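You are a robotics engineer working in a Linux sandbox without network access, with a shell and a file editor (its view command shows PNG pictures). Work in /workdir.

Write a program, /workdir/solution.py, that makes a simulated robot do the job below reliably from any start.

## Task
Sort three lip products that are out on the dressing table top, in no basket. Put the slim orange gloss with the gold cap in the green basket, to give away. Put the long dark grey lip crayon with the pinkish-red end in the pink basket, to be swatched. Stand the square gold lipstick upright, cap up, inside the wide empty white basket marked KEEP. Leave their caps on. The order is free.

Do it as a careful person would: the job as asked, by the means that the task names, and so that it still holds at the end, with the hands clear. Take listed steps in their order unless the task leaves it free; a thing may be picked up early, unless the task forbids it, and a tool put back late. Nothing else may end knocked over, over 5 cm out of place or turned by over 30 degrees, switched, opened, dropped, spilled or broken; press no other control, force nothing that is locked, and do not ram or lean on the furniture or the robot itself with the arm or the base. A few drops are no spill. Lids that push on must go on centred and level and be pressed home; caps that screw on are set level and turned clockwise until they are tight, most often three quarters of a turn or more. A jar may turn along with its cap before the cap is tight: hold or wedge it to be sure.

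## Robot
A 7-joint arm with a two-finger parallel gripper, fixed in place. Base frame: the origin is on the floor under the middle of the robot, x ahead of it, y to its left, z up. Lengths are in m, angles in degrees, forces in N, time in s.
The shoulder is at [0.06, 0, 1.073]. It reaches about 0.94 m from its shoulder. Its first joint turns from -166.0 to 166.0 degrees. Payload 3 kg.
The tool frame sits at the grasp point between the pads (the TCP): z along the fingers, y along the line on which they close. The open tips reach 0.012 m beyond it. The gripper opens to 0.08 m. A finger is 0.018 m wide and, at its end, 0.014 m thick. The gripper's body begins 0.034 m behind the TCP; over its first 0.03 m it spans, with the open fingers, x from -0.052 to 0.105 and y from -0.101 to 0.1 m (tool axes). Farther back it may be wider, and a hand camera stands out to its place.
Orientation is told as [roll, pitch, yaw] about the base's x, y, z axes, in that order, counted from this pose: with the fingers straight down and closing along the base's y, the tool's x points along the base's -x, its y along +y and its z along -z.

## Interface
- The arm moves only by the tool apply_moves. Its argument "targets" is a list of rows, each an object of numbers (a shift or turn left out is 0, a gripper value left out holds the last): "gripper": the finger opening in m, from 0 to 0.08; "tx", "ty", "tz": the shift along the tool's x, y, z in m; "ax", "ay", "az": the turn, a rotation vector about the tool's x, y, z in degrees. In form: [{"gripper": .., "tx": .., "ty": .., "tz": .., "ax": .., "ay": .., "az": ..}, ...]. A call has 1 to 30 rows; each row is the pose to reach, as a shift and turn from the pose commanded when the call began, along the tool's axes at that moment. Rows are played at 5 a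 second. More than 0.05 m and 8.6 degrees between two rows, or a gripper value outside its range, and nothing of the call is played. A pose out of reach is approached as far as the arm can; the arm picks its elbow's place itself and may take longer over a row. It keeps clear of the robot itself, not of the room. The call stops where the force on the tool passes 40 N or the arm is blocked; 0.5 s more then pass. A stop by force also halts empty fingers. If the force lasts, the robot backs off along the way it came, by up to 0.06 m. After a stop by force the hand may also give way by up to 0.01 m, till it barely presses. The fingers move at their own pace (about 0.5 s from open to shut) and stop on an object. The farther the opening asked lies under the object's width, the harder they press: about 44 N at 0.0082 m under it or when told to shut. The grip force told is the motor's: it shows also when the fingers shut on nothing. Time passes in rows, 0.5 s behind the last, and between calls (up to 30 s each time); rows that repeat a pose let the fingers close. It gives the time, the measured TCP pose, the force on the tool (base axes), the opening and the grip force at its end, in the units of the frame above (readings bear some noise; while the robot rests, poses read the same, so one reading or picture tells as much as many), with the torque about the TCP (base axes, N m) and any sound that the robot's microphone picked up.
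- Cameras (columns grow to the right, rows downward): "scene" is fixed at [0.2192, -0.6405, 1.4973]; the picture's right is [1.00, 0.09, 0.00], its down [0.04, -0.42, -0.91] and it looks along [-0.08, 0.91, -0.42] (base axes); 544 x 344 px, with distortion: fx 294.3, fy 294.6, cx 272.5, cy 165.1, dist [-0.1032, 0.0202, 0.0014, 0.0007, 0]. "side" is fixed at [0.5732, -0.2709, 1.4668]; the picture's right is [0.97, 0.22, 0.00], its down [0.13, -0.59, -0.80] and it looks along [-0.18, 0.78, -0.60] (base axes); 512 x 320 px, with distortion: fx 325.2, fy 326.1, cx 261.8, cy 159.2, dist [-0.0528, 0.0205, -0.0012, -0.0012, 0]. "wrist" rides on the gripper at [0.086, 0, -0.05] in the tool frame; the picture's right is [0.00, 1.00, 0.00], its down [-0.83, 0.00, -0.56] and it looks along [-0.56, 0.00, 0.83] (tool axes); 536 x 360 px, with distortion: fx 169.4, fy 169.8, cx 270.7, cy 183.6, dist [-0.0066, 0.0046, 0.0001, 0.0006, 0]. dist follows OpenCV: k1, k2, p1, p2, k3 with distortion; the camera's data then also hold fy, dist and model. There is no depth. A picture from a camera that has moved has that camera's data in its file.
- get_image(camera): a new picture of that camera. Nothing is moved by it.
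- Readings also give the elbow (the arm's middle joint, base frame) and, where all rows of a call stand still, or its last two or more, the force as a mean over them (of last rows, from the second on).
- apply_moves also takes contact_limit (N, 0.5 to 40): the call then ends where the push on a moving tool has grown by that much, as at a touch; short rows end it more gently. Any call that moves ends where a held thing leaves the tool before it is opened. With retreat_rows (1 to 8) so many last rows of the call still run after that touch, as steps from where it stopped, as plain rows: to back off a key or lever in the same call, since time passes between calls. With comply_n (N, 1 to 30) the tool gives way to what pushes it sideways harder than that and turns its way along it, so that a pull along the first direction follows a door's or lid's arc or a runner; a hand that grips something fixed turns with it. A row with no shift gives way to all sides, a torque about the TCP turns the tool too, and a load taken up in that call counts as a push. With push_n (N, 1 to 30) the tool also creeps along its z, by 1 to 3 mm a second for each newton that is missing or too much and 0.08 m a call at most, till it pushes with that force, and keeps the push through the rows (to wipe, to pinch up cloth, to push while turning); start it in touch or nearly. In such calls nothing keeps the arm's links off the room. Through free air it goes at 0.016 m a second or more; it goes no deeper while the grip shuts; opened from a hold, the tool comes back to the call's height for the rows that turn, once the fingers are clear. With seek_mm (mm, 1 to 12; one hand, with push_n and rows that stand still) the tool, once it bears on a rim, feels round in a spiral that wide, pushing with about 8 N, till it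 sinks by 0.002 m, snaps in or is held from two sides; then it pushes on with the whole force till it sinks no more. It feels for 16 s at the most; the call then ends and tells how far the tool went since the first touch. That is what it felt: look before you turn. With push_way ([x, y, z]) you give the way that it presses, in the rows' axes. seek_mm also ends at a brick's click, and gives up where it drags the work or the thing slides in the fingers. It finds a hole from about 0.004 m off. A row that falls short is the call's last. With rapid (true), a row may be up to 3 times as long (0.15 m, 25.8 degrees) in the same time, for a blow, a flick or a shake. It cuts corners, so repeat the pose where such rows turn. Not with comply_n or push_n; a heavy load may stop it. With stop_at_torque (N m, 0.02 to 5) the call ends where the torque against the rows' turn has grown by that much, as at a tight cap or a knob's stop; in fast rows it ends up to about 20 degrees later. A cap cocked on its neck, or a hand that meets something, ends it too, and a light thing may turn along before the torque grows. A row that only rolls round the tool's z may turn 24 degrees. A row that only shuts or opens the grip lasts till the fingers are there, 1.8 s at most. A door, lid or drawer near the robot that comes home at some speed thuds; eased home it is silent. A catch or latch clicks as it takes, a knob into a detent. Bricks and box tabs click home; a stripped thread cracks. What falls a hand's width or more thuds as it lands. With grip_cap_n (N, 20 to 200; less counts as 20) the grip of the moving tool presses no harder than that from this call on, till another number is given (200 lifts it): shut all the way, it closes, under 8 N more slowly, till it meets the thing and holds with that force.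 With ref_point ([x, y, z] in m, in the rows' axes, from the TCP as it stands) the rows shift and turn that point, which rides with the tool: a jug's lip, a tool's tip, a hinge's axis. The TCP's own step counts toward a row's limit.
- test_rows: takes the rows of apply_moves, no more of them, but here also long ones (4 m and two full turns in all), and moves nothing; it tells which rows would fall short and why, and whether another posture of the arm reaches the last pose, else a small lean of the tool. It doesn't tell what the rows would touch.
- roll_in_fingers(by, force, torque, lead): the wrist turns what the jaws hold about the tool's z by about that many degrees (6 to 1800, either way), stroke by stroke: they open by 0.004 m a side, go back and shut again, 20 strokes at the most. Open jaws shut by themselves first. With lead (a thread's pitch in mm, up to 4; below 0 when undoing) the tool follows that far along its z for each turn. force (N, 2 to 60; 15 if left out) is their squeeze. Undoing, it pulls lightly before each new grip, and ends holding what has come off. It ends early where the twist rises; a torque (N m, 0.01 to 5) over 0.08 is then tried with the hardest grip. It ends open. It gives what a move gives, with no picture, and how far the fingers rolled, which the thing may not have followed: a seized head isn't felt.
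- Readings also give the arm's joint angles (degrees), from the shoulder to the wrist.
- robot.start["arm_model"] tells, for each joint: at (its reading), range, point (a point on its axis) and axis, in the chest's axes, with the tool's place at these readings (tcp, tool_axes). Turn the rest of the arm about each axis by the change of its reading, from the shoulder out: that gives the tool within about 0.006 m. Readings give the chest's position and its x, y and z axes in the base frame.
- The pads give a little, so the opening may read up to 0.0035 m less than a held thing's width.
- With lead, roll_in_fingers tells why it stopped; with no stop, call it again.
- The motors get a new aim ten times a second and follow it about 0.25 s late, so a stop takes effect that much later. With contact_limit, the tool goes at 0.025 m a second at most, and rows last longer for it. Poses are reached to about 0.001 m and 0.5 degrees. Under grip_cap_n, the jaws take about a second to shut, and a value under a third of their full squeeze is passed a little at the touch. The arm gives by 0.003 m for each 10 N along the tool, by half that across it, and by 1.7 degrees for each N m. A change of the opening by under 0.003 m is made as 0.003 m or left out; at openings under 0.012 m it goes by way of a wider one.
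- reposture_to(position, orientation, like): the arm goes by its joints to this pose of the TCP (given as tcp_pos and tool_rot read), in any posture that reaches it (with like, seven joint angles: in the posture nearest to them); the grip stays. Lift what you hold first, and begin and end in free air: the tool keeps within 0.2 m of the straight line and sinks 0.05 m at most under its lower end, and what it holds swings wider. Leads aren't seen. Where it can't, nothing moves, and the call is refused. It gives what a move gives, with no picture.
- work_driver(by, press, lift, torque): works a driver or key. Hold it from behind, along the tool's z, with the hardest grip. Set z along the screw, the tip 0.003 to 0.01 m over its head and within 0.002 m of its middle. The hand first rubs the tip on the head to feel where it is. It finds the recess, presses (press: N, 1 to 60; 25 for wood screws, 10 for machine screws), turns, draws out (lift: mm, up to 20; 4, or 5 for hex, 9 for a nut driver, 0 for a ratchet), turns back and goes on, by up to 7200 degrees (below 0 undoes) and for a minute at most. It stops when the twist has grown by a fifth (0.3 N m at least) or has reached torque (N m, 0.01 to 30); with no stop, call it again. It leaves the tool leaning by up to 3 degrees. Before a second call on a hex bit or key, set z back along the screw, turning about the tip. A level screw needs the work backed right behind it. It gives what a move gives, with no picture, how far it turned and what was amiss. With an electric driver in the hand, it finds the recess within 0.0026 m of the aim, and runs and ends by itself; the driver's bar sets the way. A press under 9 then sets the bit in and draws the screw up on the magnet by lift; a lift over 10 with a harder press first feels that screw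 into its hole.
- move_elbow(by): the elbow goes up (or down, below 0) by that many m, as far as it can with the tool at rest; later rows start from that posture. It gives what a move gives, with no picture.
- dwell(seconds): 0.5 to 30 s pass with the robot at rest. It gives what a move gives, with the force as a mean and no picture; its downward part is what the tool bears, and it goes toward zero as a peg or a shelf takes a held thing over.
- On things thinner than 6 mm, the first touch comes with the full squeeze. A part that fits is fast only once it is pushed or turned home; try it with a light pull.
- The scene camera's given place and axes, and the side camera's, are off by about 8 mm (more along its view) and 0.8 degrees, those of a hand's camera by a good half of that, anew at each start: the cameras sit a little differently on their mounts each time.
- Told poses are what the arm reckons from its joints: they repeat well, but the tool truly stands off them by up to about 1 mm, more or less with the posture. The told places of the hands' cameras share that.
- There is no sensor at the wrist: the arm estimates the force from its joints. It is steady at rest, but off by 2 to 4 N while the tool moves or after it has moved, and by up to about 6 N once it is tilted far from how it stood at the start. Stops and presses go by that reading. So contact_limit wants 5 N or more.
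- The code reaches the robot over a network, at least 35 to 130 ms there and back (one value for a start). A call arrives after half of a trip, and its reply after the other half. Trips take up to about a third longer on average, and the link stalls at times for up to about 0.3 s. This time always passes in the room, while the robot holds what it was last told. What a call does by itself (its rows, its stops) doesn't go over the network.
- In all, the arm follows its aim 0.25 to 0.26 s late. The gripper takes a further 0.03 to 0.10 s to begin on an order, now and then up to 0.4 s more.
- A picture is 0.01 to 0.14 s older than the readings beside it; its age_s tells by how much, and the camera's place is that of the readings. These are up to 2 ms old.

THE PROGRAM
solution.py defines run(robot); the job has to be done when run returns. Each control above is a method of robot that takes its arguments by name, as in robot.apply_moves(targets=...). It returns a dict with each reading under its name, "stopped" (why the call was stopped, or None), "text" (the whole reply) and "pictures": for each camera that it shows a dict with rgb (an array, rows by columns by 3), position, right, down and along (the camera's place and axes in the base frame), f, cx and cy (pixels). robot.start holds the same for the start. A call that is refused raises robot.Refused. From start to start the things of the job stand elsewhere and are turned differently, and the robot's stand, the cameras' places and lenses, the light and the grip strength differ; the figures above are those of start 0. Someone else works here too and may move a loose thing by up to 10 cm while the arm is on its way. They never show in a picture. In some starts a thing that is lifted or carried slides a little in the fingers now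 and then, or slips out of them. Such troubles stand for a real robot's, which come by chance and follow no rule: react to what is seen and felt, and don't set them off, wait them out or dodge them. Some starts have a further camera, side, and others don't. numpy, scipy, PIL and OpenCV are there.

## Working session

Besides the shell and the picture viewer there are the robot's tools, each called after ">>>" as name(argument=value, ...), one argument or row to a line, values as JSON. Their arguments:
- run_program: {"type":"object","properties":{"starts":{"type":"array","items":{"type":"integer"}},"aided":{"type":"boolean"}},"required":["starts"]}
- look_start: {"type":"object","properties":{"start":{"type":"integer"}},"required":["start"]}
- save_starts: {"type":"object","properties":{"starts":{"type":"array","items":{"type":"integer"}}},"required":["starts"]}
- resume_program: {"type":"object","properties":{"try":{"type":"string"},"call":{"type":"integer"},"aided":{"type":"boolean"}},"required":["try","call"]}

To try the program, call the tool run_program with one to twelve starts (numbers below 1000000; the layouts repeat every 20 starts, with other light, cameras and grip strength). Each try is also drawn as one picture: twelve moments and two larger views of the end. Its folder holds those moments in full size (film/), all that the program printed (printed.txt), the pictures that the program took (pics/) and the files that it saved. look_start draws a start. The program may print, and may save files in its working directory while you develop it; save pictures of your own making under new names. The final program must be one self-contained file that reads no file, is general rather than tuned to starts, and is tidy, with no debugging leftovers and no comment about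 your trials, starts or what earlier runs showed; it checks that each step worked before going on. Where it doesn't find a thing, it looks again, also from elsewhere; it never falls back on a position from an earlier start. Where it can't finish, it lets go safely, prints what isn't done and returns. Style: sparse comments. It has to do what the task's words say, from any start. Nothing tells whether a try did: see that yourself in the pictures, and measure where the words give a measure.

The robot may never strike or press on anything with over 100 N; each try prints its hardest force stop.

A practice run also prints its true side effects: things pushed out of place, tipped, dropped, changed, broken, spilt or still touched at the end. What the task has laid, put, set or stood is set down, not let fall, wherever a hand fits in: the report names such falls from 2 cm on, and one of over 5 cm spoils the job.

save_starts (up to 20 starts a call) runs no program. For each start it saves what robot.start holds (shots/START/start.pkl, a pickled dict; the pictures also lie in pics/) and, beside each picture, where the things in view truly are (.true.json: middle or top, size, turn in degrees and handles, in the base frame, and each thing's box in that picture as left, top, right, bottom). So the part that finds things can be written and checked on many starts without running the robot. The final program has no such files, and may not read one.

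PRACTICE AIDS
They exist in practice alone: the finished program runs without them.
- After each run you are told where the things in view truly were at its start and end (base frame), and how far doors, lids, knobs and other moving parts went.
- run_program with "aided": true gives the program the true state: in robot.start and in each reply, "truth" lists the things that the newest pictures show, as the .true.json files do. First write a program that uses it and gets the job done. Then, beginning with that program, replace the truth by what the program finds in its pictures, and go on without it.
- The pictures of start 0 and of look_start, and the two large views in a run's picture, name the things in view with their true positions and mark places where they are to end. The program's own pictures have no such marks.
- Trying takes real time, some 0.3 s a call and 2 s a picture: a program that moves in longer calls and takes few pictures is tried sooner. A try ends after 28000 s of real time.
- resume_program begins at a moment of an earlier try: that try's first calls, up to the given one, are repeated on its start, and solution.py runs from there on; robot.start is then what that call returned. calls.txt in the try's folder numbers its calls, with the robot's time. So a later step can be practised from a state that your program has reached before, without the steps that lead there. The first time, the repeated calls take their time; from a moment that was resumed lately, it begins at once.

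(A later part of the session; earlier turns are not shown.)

View /tmp/m_side0.png

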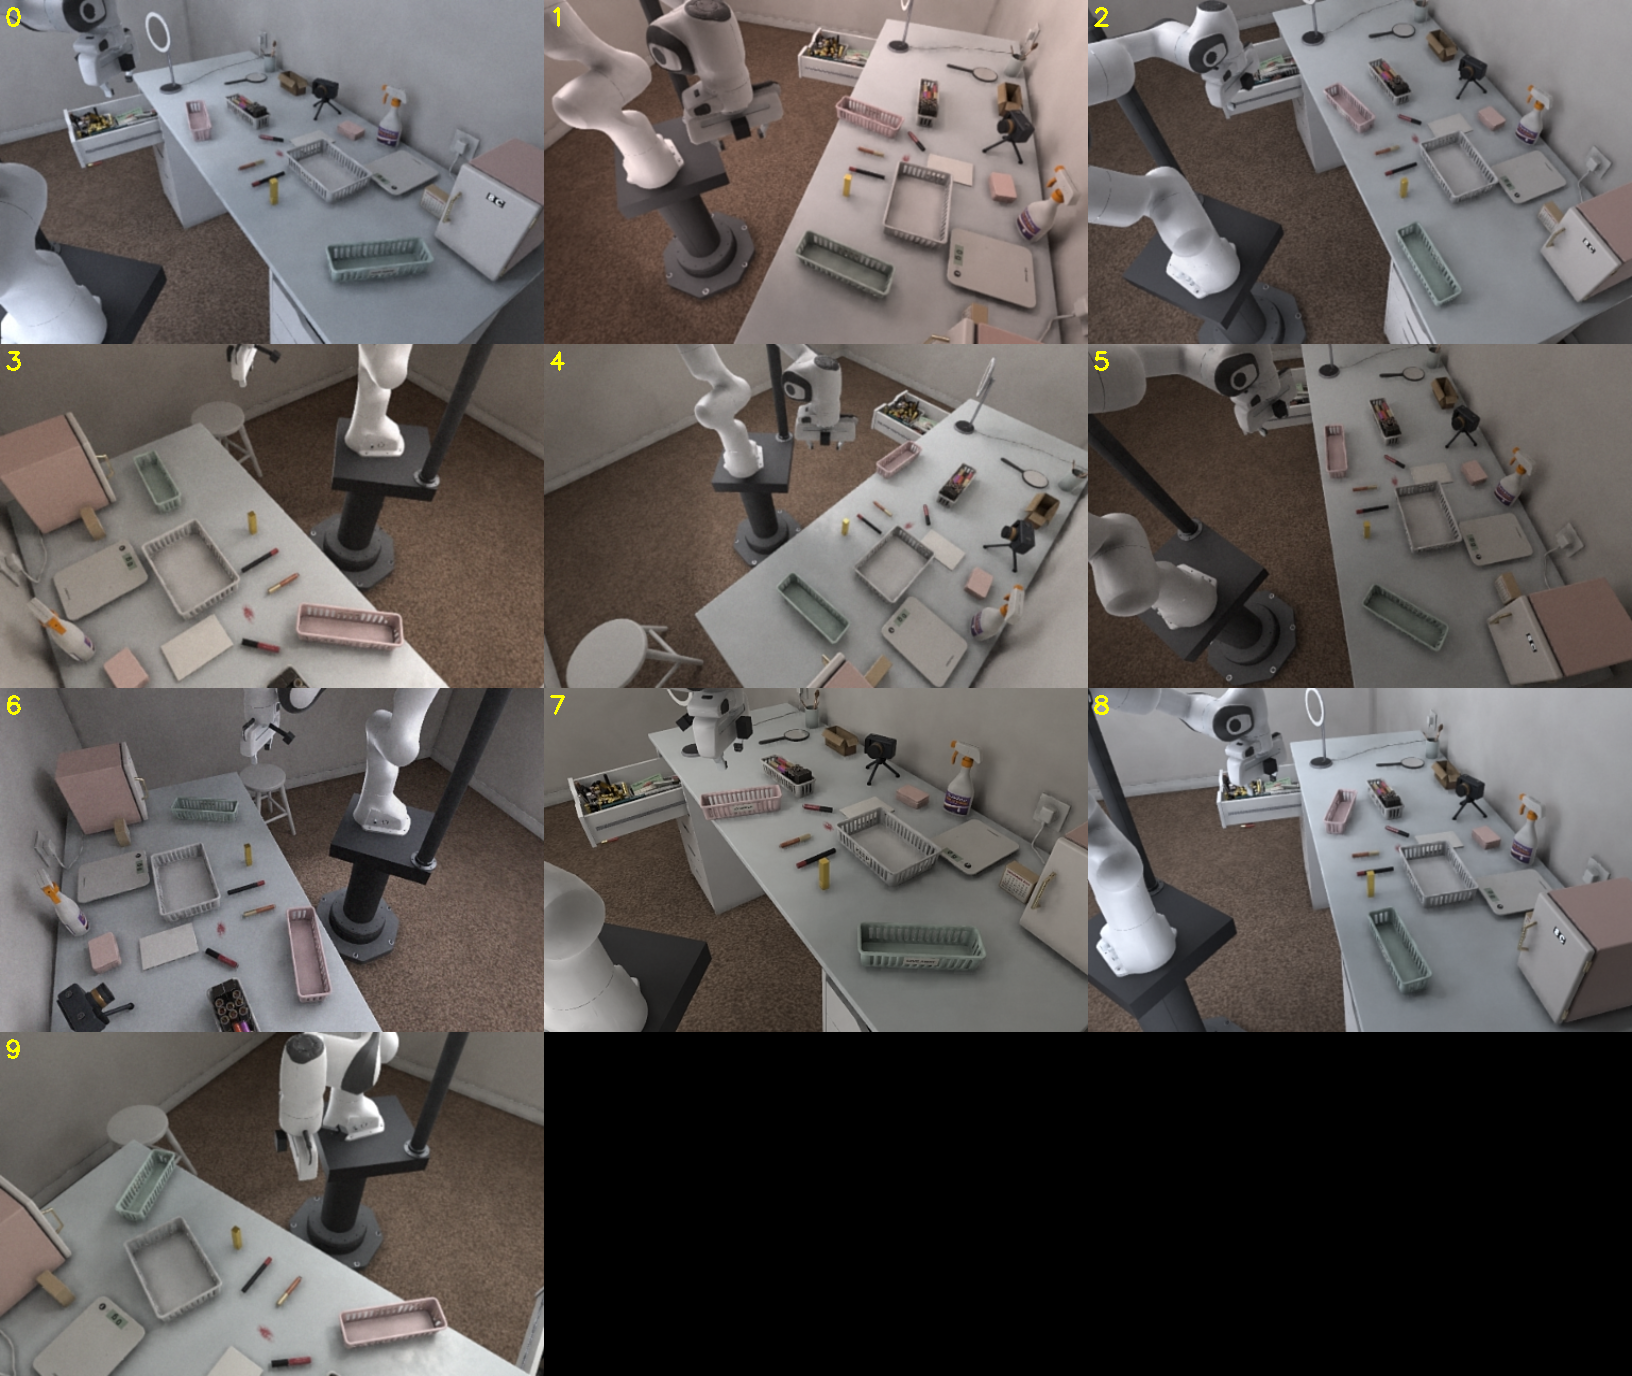

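View /tmp/m_side1.png

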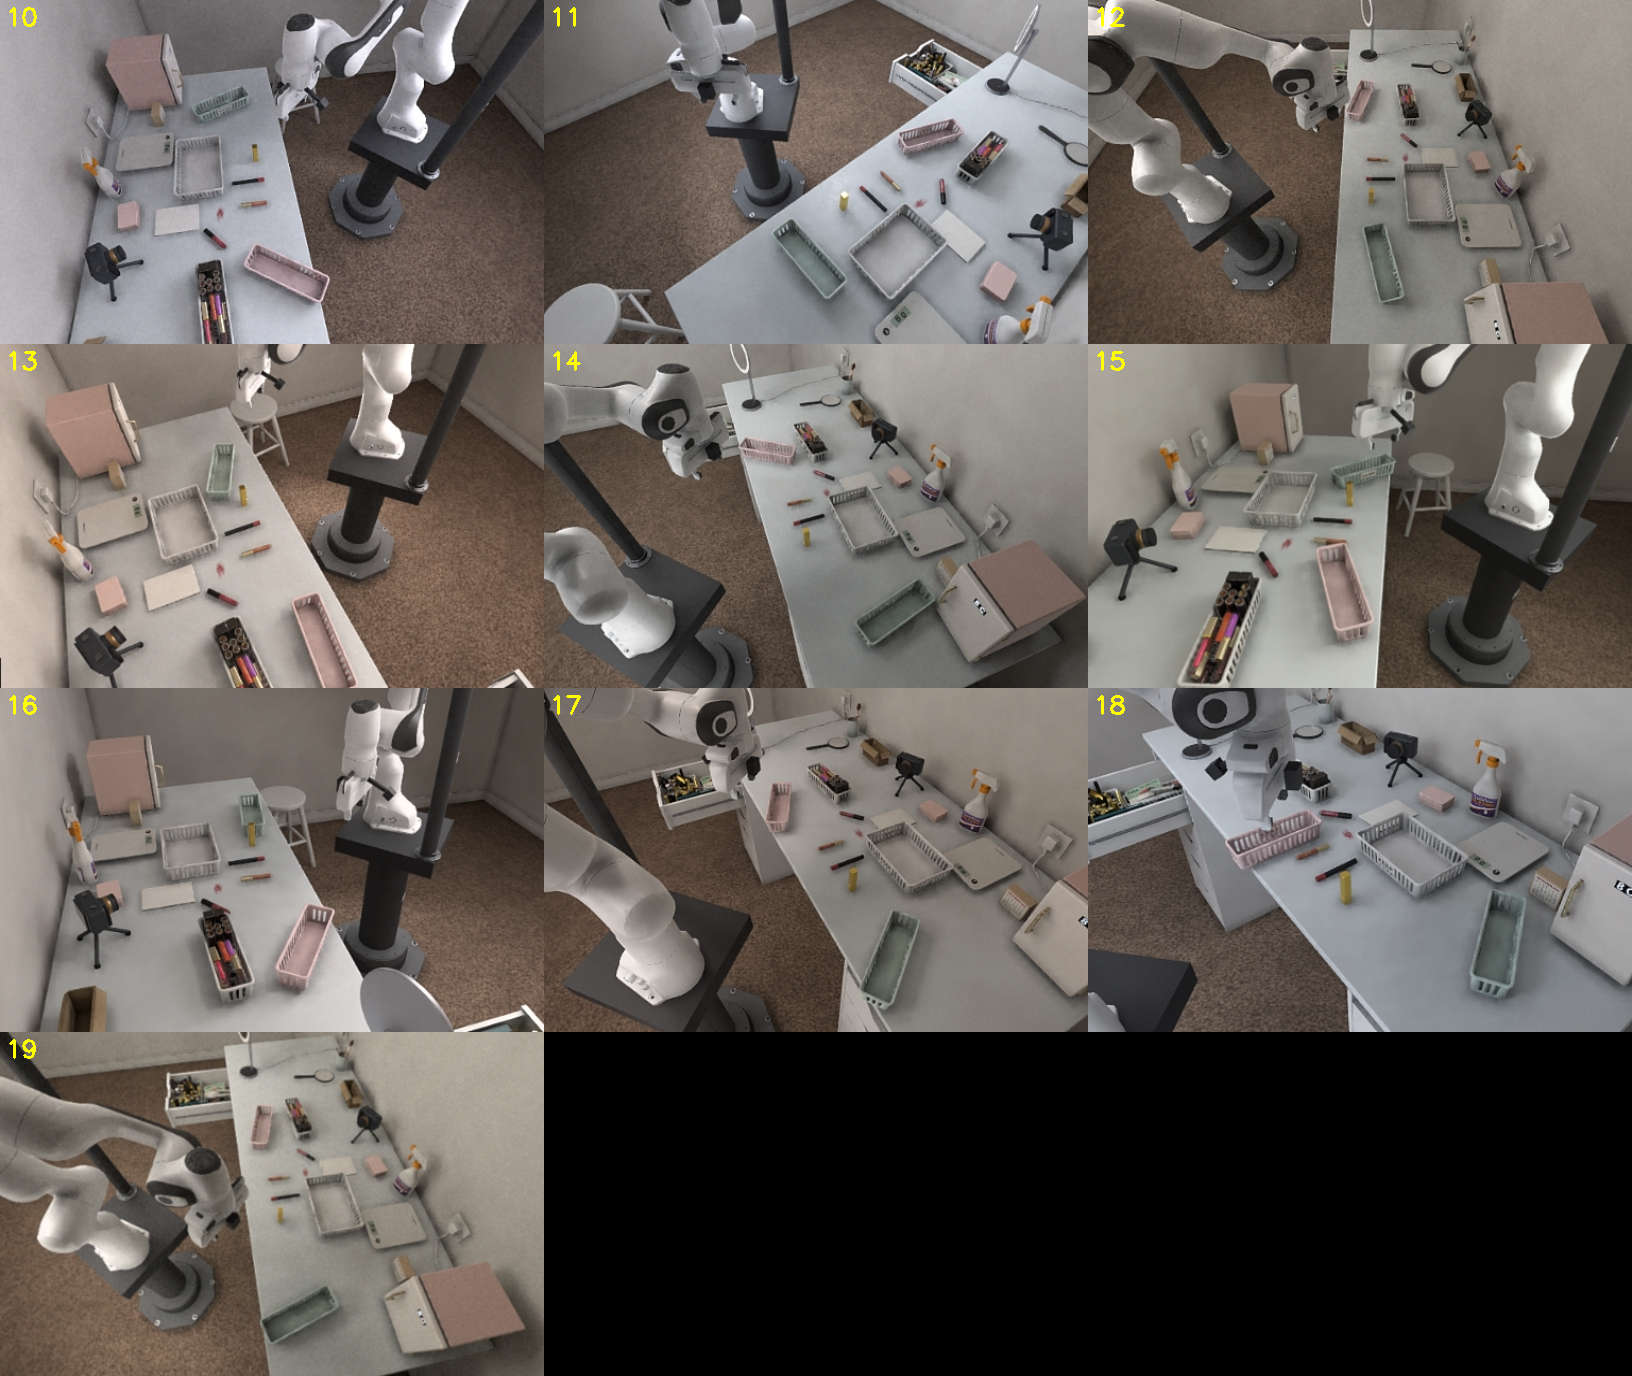

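View /tmp/m_wrist1.png

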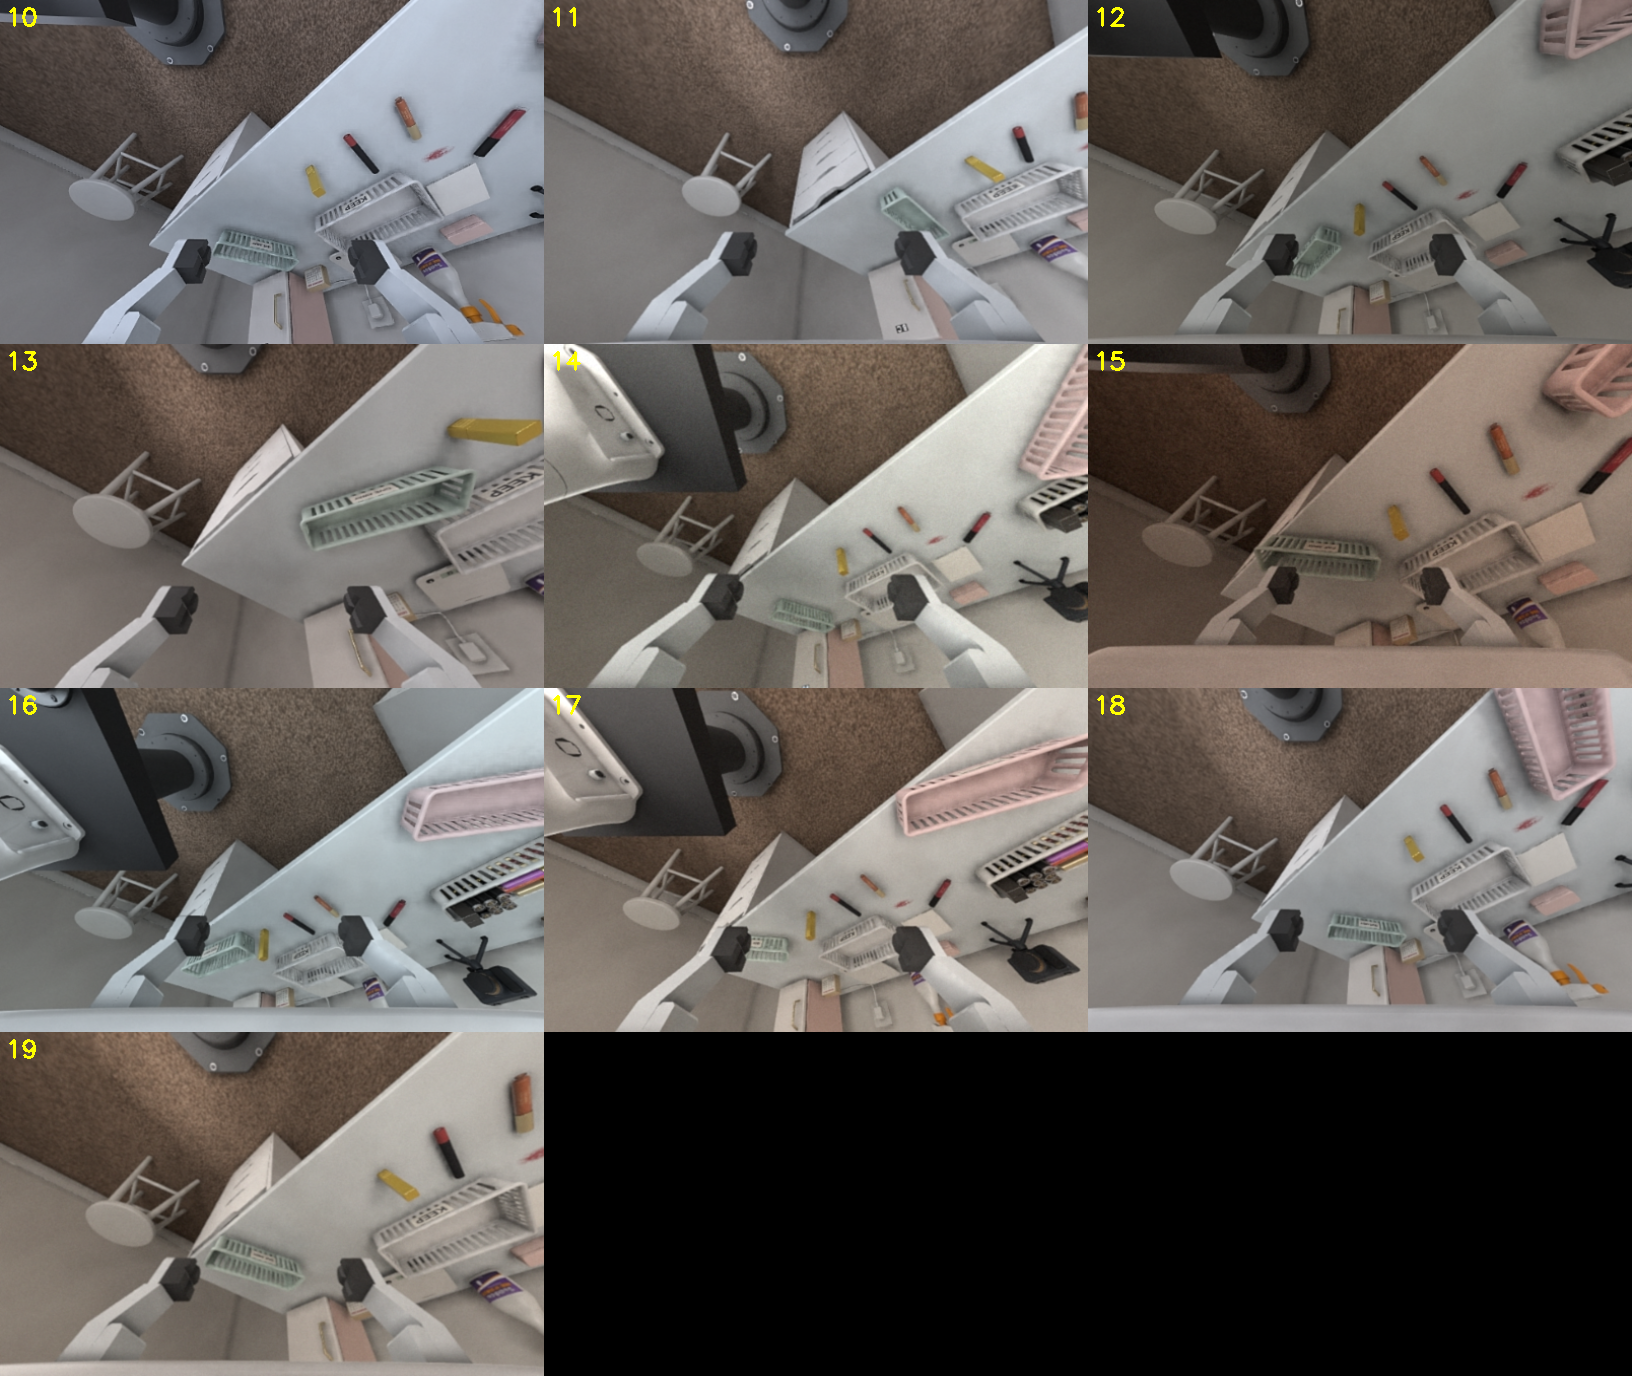

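View /tmp/m_scene1.png

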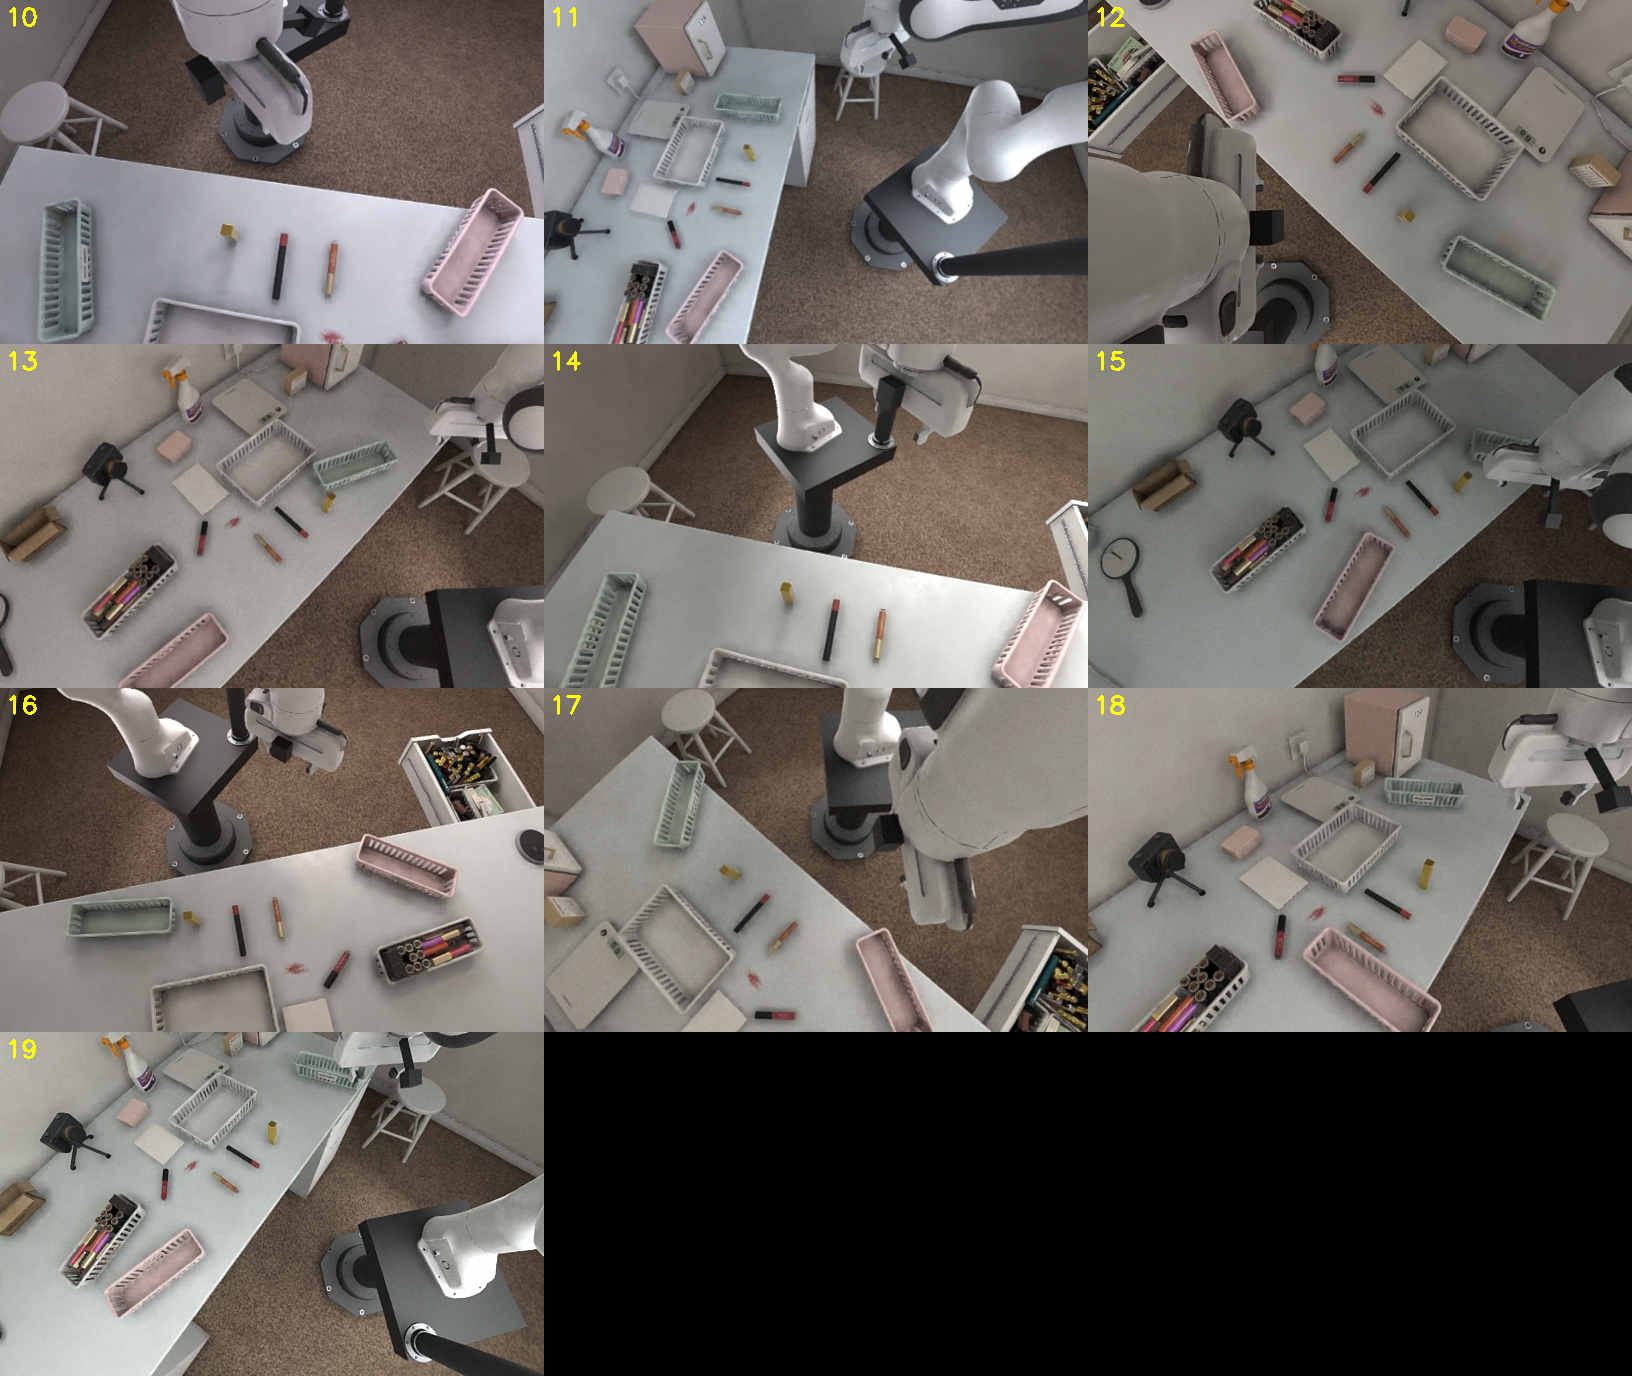

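```bash
cd /workdir && python3 -c "
import pickle,json,glob,numpy as np
from scipy.spatial.transform import Rotation as Rot
np.set_printoptions(precision=4,suppress=True,linewidth=200)
R0=np.diag([-1.,1,-1])
for s in range(20):
    d=pickle.load(open(f'shots/{s}/start.pkl','rb'))
    R=Rot.from_euler('xyz',d['tool_rot'],degrees=True).as_matrix()@R0
    w=d['pictures']['wrist']
    print(s,w['rgb'].shape,w['f'],w['cx'],w['cy'],w['dist'],w.get('model'),R.T@(w['position']-d['tcp_pos']),R.T@w['along'],R.T@w['right'], 'hfov',round(2*np.degrees(np.arctan(w['rgb'].shape[1]/2/w['f']))))
for s in range(20):
    d=pickle.load(open(f'shots/{s}/start.pkl','rb'))
    w=d['pictures']['scene']
    print(s,w['rgb'].shape,w['f'],w['dist'],w.get('model'),w['position'],w['along'], d['arm_model']['range'][6])
"
```

```text
0 (360, 536, 3) 169.4 270.7 183.6 [-0.0066  0.0046  0.0001  0.0006  0.    ] radial [ 0.0856  0.0006 -0.0505] [-0.5615 -0.0002  0.8276] [-0.0005  1.     -0.0001] hfov 115
1 (360, 536, 3) 169.4 270.7 183.6 [-0.0066  0.0046  0.0001  0.0006  0.    ] radial [ 0.0854 -0.0001 -0.0505] [-0.5634 -0.0014  0.8262] [-0.001  1.     0.001] hfov 115
2 (360, 536, 3) 169.4 270.7 183.6 [-0.0066  0.0046  0.0001  0.0006  0.    ] radial [ 0.0861  0.     -0.0505] [-0.5623  0.0005  0.827 ] [ 0.0003  1.     -0.0004] hfov 115
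3 (360, 536, 3) 169.4 270.7 183.6 [-0.0066  0.0046  0.0001  0.0006  0.    ] radial [ 0.0867 -0.0001 -0.0509] [-0.5615  0.0005  0.8275] [ 0.0003  1.     -0.0004] hfov 115
4 (360, 536, 3) 169.4 270.7 183.6 [-0.0066  0.0046  0.0001  0.0006  0.    ] radial [ 0.0862 -0.0003 -0.0508] [-0.5626 -0.0005  0.8267] [-0.002   1.     -0.0008] hfov 115
5 (360, 536, 3) 169.4 270.7 183.6 [-0.0066  0.0046  0.0001  0.0006  0.    ] radial [ 0.0866  0.0004 -0.0506] [-0.5618  0.0025  0.8273] [ 0.0017  1.     -0.0019] hfov 115
6 (360, 536, 3) 169.4 270.7 183.6 [-0.0066  0.0046  0.0001  0.0006  0.    ] radial [ 0.0861 -0.0006 -0.0504] [-0.562   0.0003  0.8271] [ 0.0002  1.     -0.0002] hfov 115
7 (360, 536, 3) 169.4 270.7 183.6 [-0.0066  0.0046  0.0001  0.0006  0.    ] radial [ 0.0862  0.0006 -0.0505] [-0.5616  0.0004  0.8274] [ 0.0002  1.     -0.0003] hfov 115
8 (360, 536, 3) 169.4 270.7 183.6 [-0.0066  0.0046  0.0001  0.0006  0.    ] radial [ 0.0865  0.     -0.0509] [-0.5626  0.0009  0.8268] [ 0.0009  1.     -0.0005] hfov 115
9 (360, 536, 3) 169.4 270.7 183.6 [-0.0066  0.0046  0.0001  0.0006  0.    ] radial [ 0.0859  0.0002 -0.0506] [-0.5624  0.0002  0.8269] [0.0003 1.     0.    ] hfov 115
10 (360, 536, 3) 169.4 270.7 183.6 [-0.0066  0.0046  0.0001  0.0006  0.    ] radial [ 0.0867 -0.0001 -0.0508] [-0.5619 -0.0006  0.8273] [-0.001   1.      0.0001] hfov 115
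11 (360, 536, 3) 169.4 270.7 183.6 [-0.0066  0.0046  0.0001  0.0006  0.    ] radial [ 0.086   0.0005 -0.0506] [-0.5614 -0.0001  0.8276] [-0.0011  1.     -0.0005] hfov 115
12 (360, 536, 3) 169.4 270.7 183.6 [-0.0066  0.0046  0.0001  0.0006  0.    ] radial [ 0.0862 -0.0005 -0.0505] [-0.5613  0.0011  0.8275] [ 0.0006  1.     -0.001 ] hfov 115
13 (360, 536, 3) 169.4 270.7 183.6 [-0.0066  0.0046  0.0001  0.0006  0.    ] radial [ 0.0866  0.0002 -0.0503] [-0.5615 -0.0003  0.8275] [-0.0001  1.      0.0002] hfov 115
14 (360, 536, 3) 169.4 270.7 183.6 [-0.0066  0.0046  0.0001  0.0006  0.    ] radial [ 0.0865 -0.0005 -0.0504] [-0.5625  0.0014  0.8268] [ 0.0008  1.     -0.0011] hfov 115
15 (360, 536, 3) 169.4 270.7 183.6 [-0.0066  0.0046  0.0001  0.0006  0.    ] radial [ 0.0859 -0.0002 -0.0492] [-0.5611  0.0003  0.8278] [0.0008 1.     0.0002] hfov 115
16 (360, 536, 3) 169.4 270.7 183.6 [-0.0066  0.0046  0.0001  0.0006  0.    ] radial [ 0.087   0.     -0.0506] [-0.5624 -0.0012  0.8269] [-0.0012  1.      0.0007] hfov 115
17 (360, 536, 3) 169.4 270.7 183.6 [-0.0066  0.0046  0.0001  0.0006  0.    ] radial [ 0.0863  0.0007 -0.0507] [-0.5619 -0.0013  0.8273] [-0.0013  1.      0.0007] hfov 115
18 (360, 536, 3) 169.4 270.7 183.6 [-0.0066  0.0046  0.0001  0.0006  0.    ] radial [ 0.0862 -0.0002 -0.0505] [-0.562  -0.0005  0.8272] [-0.0009  1.      0.    ] hfov 115
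19 (360, 536, 3) 169.4 270.7 183.6 [-0.0066  0.0046  0.0001  0.0006  0.    ] radial [ 0.0862  0.0005 -0.0505] [-0.5643 -0.0013  0.8256] [-0.0002  1.      0.0013] hfov 115
0 (344, 544, 3) 294.3 [-0.1032  0.0202  0.0014  0.0007  0.    ] radial [ 0.2192 -0.6405  1.4973] [-0.078   0.9054 -0.4173] [-209.0, 119.0]
1 (344, 544, 3) 270.1 [-0.1032  0.0202  0.0014  0.0007  0.    ] radial [0.0544 0.5032 1.4926] [ 0.4183  0.304  -0.8559] [-209.0, 119.0]
2 (344, 544, 3) 253.3 [-0.1032  0.0202  0.0014  0.0007  0.    ] radial [ 0.3969 -0.6431  1.4944] [-0.2924  0.6596 -0.6924] [-209.0, 119.0]
3 (344, 544, 3) 218.4 [-0.1032  0.0202  0.0014  0.0007  0.    ] radial [0.0553 0.6533 1.4933] [ 0.5078  0.3221 -0.799 ] [-209.0, 119.0]
4 (344, 544, 3) 270.6 [-0.1032  0.0202  0.0014  0.0007  0.    ] radial [0.3977 0.6452 1.3325] [-0.2177 -0.4499 -0.8661] [-209.0, 119.0]
5 (344, 544, 3) 247.5 [-0.1032  0.0202  0.0014  0.0007  0.    ] radial [0.0526 0.6471 1.3319] [ 0.2487 -0.2757 -0.9285] [-209.0, 119.0]
6 (344, 544, 3) 257.2 [-0.1032  0.0202  0.0014  0.0007  0.    ] radial [0.0531 0.6471 1.492 ] [ 0.2967 -0.2719 -0.9154] [-209.0, 119.0]
7 (344, 544, 3) 274.1 [-0.1032  0.0202  0.0014  0.0007  0.    ] radial [ 0.4008 -0.4917  1.4951] [ 0.0722  0.7839 -0.6167] [-209.0, 119.0]
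8 (344, 544, 3) 311.0 [-0.1032  0.0202  0.0014  0.0007  0.    ] radial [0.3987 0.6467 1.491 ] [-0.1195 -0.2974 -0.9473] [-209.0, 119.0]
9 (344, 544, 3) 268.3 [-0.1032  0.0202  0.0014  0.0007  0.    ] radial [0.3972 0.6469 1.3325] [-0.2605 -0.2958 -0.9191] [-209.0, 119.0]
10 (344, 544, 3) 281.9 [-0.1032  0.0202  0.0014  0.0007  0.    ] radial [0.3977 0.6469 1.332 ] [-0.2207 -0.3025 -0.9272] [-209.0, 119.0]
11 (344, 544, 3) 233.1 [-0.1032  0.0202  0.0014  0.0007  0.    ] radial [0.0537 0.4974 1.4921] [ 0.3474 -0.2468 -0.9046] [-209.0, 119.0]
12 (344, 544, 3) 246.8 [-0.1032  0.0202  0.0014  0.0007  0.    ] radial [0.4001 0.5015 1.3312] [ 0.0085  0.1474 -0.989 ] [-209.0, 119.0]
13 (344, 544, 3) 283.1 [-0.1032  0.0202  0.0014  0.0007  0.    ] radial [0.0541 0.6501 1.492 ] [ 0.3976  0.0023 -0.9175] [-209.0, 119.0]
14 (344, 544, 3) 269.4 [-0.1032  0.0202  0.0014  0.0007  0.    ] radial [0.3967 0.6449 1.3331] [-0.3136 -0.4893 -0.8138] [-209.0, 119.0]
15 (344, 544, 3) 289.2 [-0.1032  0.0202  0.0014  0.0007  0.    ] radial [0.0534 0.6504 1.4917] [ 0.3267  0.0381 -0.9444] [-209.0, 119.0]
16 (344, 544, 3) 303.2 [-0.1032  0.0202  0.0014  0.0007  0.    ] radial [0.3966 0.6477 1.492 ] [-0.3258 -0.2174 -0.9201] [-209.0, 119.0]
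17 (344, 544, 3) 229.5 [-0.1032  0.0202  0.0014  0.0007  0.    ] radial [0.2199 0.4977 1.3314] [-0.0129 -0.2147 -0.9766] [-209.0, 119.0]
18 (344, 544, 3) 287.9 [-0.1032  0.0202  0.0014  0.0007  0.    ] radial [0.057  0.6489 1.3339] [ 0.6688 -0.1025 -0.7363] [-209.0, 119.0]
19 (344, 544, 3) 218.4 [-0.1032  0.0202  0.0014  0.0007  0.    ] radial [0.0536 0.4993 1.3318] [ 0.3438 -0.0643 -0.9368] [-209.0, 119.0]
```

```bash
mkdir -p /workdir/dev && cd /workdir && cat > dev/base.py <<'EOF'
import pickle
import numpy as np
from scipy.spatial.transform import Rotation as Rot, Slerp

R0 = np.diag([-1.0, 1.0, -1.0])

def ori(yaw, pitch=0.0, roll=0.0):
    return Rot.from_euler('z', yaw, degrees=True).as_matrix() @ R0 @ Rot.from_euler('yx', [pitch, roll], degrees=True).as_matrix()

class Arm:
    def __init__(s, robot):
        s.r = robot; s.take(robot.start)
    def take(s, o):
        s.o = o
        s.p = np.array(o['tcp_pos'], float)
        s.R = Rot.from_euler('xyz', o['tool_rot'], degrees=True).as_matrix() @ R0
        return o
    def rows(s, p, R, step=0.04, turn=7.5):
        d = s.R.T @ (np.array(p) - s.p)
        w = Rot.from_matrix(s.R.T @ R).as_rotvec(degrees=True)
        n = max(1, int(np.ceil(max(np.linalg.norm(d) / step, np.linalg.norm(w) / turn))))
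        return [dict(zip(('tx','ty','tz','ax','ay','az'), map(float, np.r_[d, w] * k / n))) for k in range(1, n + 1)]
    def go(s, p, R, step=0.04, turn=7.5, **kw):
        while True:
            rows = s.rows(p, R, step, turn)
            o = s.take(s.r.apply_moves(targets=rows[:30], **kw))
            if len(rows) <= 30 or o['stopped']:
                return o
    def grip(s, w, **kw):
        return s.take(s.r.apply_moves(targets=[{'gripper': w}], **kw))
EOF
cat dev/base.py > solution.py; cat >> solution.py <<'EOF'

def run(robot):
    a = Arm(robot)
    print(robot.start.keys())
    log = []
    def shot(c='wrist'):
        o = robot.get_image(camera=c); log.append(o); return o
    for az in (80, 45, 15):
        p = np.array([0.06 + 0.6*np.cos(np.radians(az)), 0.6*np.sin(np.radians(az)), 1.05])
        o = a.go(p, ori(az, 20))
        print(o['text'], list(o.get('pictures', {})), p - a.p)
        o = shot(); print(o['text'])
    print(robot.test_rows(targets=a.rows(a.p + [0.3, 0, -0.25], ori(15), 0.1, 20)))
    for yaw in (45, 135, 200):
        o = a.go([0.35, 0.5, 1.0], ori(yaw))
        print(o['text'])
        shot('scene'); shot('side')
    pickle.dump(log, open('log.pkl', 'wb'))
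EOF
```

```text
(no output)
```

>>> run_program(
  starts=[10],
  aided=true,
)

```text
start 10: the program ran to its end; ended at 18 s after 16 calls; force stops 0; side effects: none; picture: runs/002_start10/film.png
truly, at the start (base frame, m): lip gloss middle [0.294, 0.689, 0.757], turned -47.0 degrees; give away basket top [0.721, 0.403, 0.752], turned -113.0 degrees; lip crayon middle [0.381, 0.636, 0.757], turned -45.0 degrees; to swatch basket top [0.071, 0.841, 0.752], turned 10.0 degrees; square lipstick middle [0.424, 0.538, 0.765], turned -45.0 degrees; keep basket top [0.564, 0.706, 0.752], turned -45.0 degrees; square lipstick cap middle [0.424, 0.538, 0.809], turned -45.0 degrees; lip crayon cap middle [0.408, 0.663, 0.757], turned -45.0 degrees; lip gloss wand cap middle [0.309, 0.703, 0.757], turned -47.0 degrees; keep basket middle [0.564, 0.706, 0.778], turned -45.0 degrees
truly, at the end (base frame, m): lip gloss middle [0.294, 0.689, 0.757], turned -47.0 degrees; give away basket top [0.721, 0.403, 0.752], turned -113.0 degrees; lip crayon middle [0.381, 0.636, 0.757], turned -45.0 degrees; to swatch basket top [0.071, 0.841, 0.752], turned 10.0 degrees; square lipstick middle [0.424, 0.538, 0.765], turned -45.0 degrees; keep basket top [0.564, 0.706, 0.752], turned -45.0 degrees; square lipstick cap middle [0.424, 0.538, 0.809], turned -45.0 degrees; lip crayon cap middle [0.408, 0.663, 0.757], turned -45.0 degrees; lip gloss wand cap middle [0.309, 0.703, 0.757], turned -47.0 degrees; keep basket middle [0.564, 0.706, 0.778], turned -45.0 degrees; give away basket middle [0.721, 0.403, 0.778], turned -113.0 degrees; round liquid lipstick wand cap middle [0.338, 0.878, 0.758], turned -94.0 degrees
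truly, parts that move: lipstick carton flap turns from 0 (shut) to 170 (open) degrees: -0 at the start, -0 to -0 on the way, -0 at the end
 stretched; short by 0.057 m and 3.0 degrees; no clear posture reaches the last pose from here)', 'would fall short': 'row 3, 4 (row 3: the arm is stretched; short by 0.057 m and 3.0 degrees; no clear posture reaches the last pose from here)', 'truth': [{'name': 'lip gloss', 'centre': [0.294, 0.689, 0.757], 'size': [0.015, 0.015, 0.07], 'yaw': -47.0, 'tilt': 90, 'foot_top_z': [0.749, 0.766]}, {'name': 'give away basket', 'top': [0.721, 0.403, 0.752], 'size': [0.233, 0.061], 'yaw': -113.0}, {'name': 'lip crayon', 'centre': [0.381, 0.636, 0.757], 'size': [0.014, 0.014, 0.118], 'yaw': -45.0, 'tilt': 90, 'foot_top_z': [0.749, 0.766]}, {'name': 'to swatch basket', 'top': [0.071, 0.841, 0.752], 'size': [0.233, 0.061], 'yaw': 10.0}, {'name': 'square lipstick', 'centre': [0.424, 0.538, 0.765], 'size': [0.02, 0.02, 0.031], 'yaw': -45.0, 'tilt': 0, 'foot_top_z': [0.75, 0.781]}, {'name': 'keep basket', 'top': [0.564, 0.706, 0.752], 'size': [0.234, 0.154], 'yaw': -45.0}, {'name': 'give away basket', 'centre': [0.721, 0.403, 0.778], 'size': [0.255, 0.083, 0.056], 'yaw': -113.0, 'tilt': 0, 'foot_top_z': [0.75, 0.806], 'handles': [[0.77, 0.518, 0.804], [0.672, 0.289, 0.804]]}], 'pictures': {}}
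time_s: 11.5
tcp_pos: [0.3497, 0.5002, 0.9973]
tool_rot: [-0.1, 0.0, 45.0]
contact_force: [0.4, -1.7, -0.6]
torque: [0.23, 0.12, 0.01]
gripper_width: 0.0802
finger_force: 0.0
joint angles: [51.9, 9.7, 8.3, 117.6, -1.9, 52.8, 16.3]
elbow: [0.1332, 0.113, 1.3707]
joints allow a turn about the tool's z of: [100.0, -230.0]
chest position: [0.0001, -0.0, 1.0729]
chest axes: [[1.0, 0.0002, 0.0], [-0.0002, 1.0, 0.0], [0.0, 0.0, 1.0]]
time_s: 15.6
tcp_pos: [0.3509, 0.4992, 0.9998]
tool_rot: [-0.1, 0.0, 135.0]
contact_force: [-0.4, 0.1, -0.8]
torque: [0.11, -0.13, 0.06]
gripper_width: 0.0802
finger_force: 0.1
joint angles: [48.1, 9.6, 12.1, 117.5, -2.6, 53.0, -73.4]
elbow: [0.1349, 0.1101, 1.371]
joints allow a turn about the tool's z of: [190.0, -140.0]
chest position: [0.0001, -0.0001, 1.0729]
chest axes: [[1.0, 0.0, 0.0], [0.0, 1.0, 0.0], [0.0, 0.0, 1.0]]
time_s: 18.1
tcp_pos: [0.3501, 0.499, 1.0003]
tool_rot: [0.1, 0.0, -160.0]
contact_force: [-0.8, 0.3, -0.4]
torque: [-0.01, -0.28, -0.16]
gripper_width: 0.0802
finger_force: 0.0
joint angles: [42.4, 9.8, 18.1, 117.4, -3.9, 53.4, -137.5]
elbow: [0.1401, 0.1069, 1.3712]
joints allow a turn about the tool's z of: [260.0, -70.0]
chest position: [0.0001, -0.0001, 1.0729]
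chest axes: [[1.0, 0.0, -0.0001], [0.0, 1.0, 0.0], [0.0001, 0.0, 1.0]]
```

```bash
cd /workdir/runs/002_start10 && ls . pics film; cut -c1-600 printed.txt | head -70; cat calls.txt | cut -c1-200
```

```text
.:
calls.txt
film
film.png
log.pkl
pics
printed.txt
solution.py

film:
00_0s.png
01_5s.png
02_5s.png
03_12s.png
04_12s.png
05_12s.png
06_12s.png
07_16s.png
08_16s.png
09_18s.png
10_18s.png
11_18s.png

pics:
000_scene.json
000_scene.png
000_side.json
000_side.png
000_wrist.json
000_wrist.png
002_wrist.json
002_wrist.png
005_wrist.json
005_wrist.png
007_wrist.json
007_wrist.png
011_scene.json
011_scene.png
012_side.json
012_side.png
014_scene.json
014_scene.png
015_side.json
015_side.png
017_scene.json
017_scene.png
018_side.json
018_side.png
dict_keys(['stopped', 'text', 'time_s', 'tcp_pos', 'tool_rot', 'contact_force', 'torque', 'gripper_width', 'finger_force', 'joint angles', 'elbow', 'chest position', 'chest axes', 'truth', 'pictures', 'arm_model'])
time_s: 2.8
tcp_pos: [0.1648, 0.5904, 1.05]
tool_rot: [0.2, 20.0, 80.0]
contact_force: [2.4, -1.3, -0.1]
torque: [0.04, 0.22, -0.08]
gripper_width: 0.0802
finger_force: 0.0
joint angles: [67.9, 23.5, 14.6, 87.6, -4.8, 89.6, 3.3]
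elbow: [0.1161, 0.193, 1.3309]
joints allow a turn about the tool's z of: [120.0, -220.0]
chest position: [0.0001, -0.0001, 1.0729]
chest axes: [[1.0, 0.0001, 0.0], [-0.0001, 1.0, 0.0], [0.0, 0.0, 1.0]] [] [-0.00061109  0.00048465  0.        ]
taken
time_s: 5.4
tcp_pos: [0.4835, 0.4248, 1.0507]
tool_rot: [0.0, 20.1, 44.8]
contact_force: [0.4, -0.1, -0.4]
torque: [0.15, -0.07, -0.07]
gripper_width: 0.0802
finger_force: 0.1
joint angles: [47.2, 23.0, -2.6, 87.3, 0.9, 89.7, -0.4]
elbow: [0.198, 0.1439, 1.3321]
joints allow a turn about the tool's z of: [120.0, -220.0]
chest position: [-0.0, -0.0, 1.0729]
chest axes: [[1.0, -0.0001, 0.0001], [0.0001, 1.0, -0.0001], [-0.0001, 0.0001, 1.0]] [] [ 0.00076407 -0.00053593 -0.0007    ]
taken
time_s: 8.4
tcp_pos: [0.6407, 0.157, 1.0513]
tool_rot: [0.2, 20.0, 15.3]
contact_force: [0.3, -0.2, 0.2]
torque: [0.02, -0.15, -0.01]
gripper_width: 0.0802
finger_force: 0.0
joint angles: [26.7, 23.8, -14.3, 86.9, 5.0, 90.0, -3.6]
elbow: [0.2492, 0.0718, 1.3302]
joints allow a turn about the tool's z of: [130.0, -210.0]
chest position: [0.0001, -0.0001, 1.0729]
chest axes: [[1.0, 0.0, 0.0], [0.0, 1.0, 0.0], [0.0, 0.0, 1.0]] [] [-0.0011445  -0.00170857 -0.0013    ]
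taken
{'stopped': None, 'text': 'would fall short: row 3, 4 (row 3: the arm is stretched; short by 0.057 m and 3.0 degrees; no clear posture reaches the last pose from here)', 'would fall short': 'row 3, 4 (row 3: the arm is stretched; short by 0.057 m and 3.0 degrees; no clear posture reaches the last pose from here)', 'truth': [{'name': 'lip gloss', 'centre': [0.294, 0.689, 0.757], 'size': [0.015, 0.015, 0.07], 'yaw': -47.0, 'tilt': 90, 'foot_top_z': [0.749, 0.766]}, {'name': 'give away basket', 'top': [0.721, 0.403, 0.752], 'size': [0.233, 0.061], 'yaw': -113.0}, {'name': 'lip crayon', 'centre': 
time_s: 11.5
tcp_pos: [0.3497, 0.5002, 0.9973]
tool_rot: [-0.1, 0.0, 45.0]
contact_force: [0.4, -1.7, -0.6]
torque: [0.23, 0.12, 0.01]
gripper_width: 0.0802
finger_force: 0.0
joint angles: [51.9, 9.7, 8.3, 117.6, -1.9, 52.8, 16.3]
elbow: [0.1332, 0.113, 1.3707]
joints allow a turn about the tool's z of: [100.0, -230.0]
chest position: [0.0001, -0.0, 1.0729]
chest axes: [[1.0, 0.0002, 0.0], [-0.0002, 1.0, 0.0], [0.0, 0.0, 1.0]]
time_s: 15.6
tcp_pos: [0.3509, 0.4992, 0.9998]
tool_rot: [-0.1, 0.0, 135.0]
contact_force: [-0.4, 0.1, -0.8]
torque: [0.11, -0.13, 0.06]
gripper_width: 0.0802
finger_force: 0.1
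joint angles: [48.1, 9.6, 12.1, 117.5, -2.6, 53.0, -73.4]
elbow: [0.1349, 0.1101, 1.371]
joints allow a turn about the tool's z of: [190.0, -140.0]
chest position: [0.0001, -0.0001, 1.0729]
chest axes: [[1.0, 0.0, 0.0], [0.0, 1.0, 0.0], [0.0, 0.0, 1.0]]
time_s: 18.1
tcp_pos: [0.3501, 0.499, 1.0003]
tool_rot: [0.1, 0.0, -160.0]
contact_force: [-0.8, 0.3, -0.4]
torque: [-0.01, -0.28, -0.16]
1 2.8 s apply_moves
2 2.8 s get_image
3 5.4 s apply_moves
4 5.5 s get_image
5 8.4 s apply_moves
6 8.4 s get_image
7 8.5 s test_rows
8 11.5 s apply_moves
9 11.6 s get_image
10 11.7 s get_image
11 15.6 s apply_moves
12 15.7 s get_image
13 15.7 s get_image
14 18.1 s apply_moves
15 18.1 s get_image
16 18.2 s get_image
```

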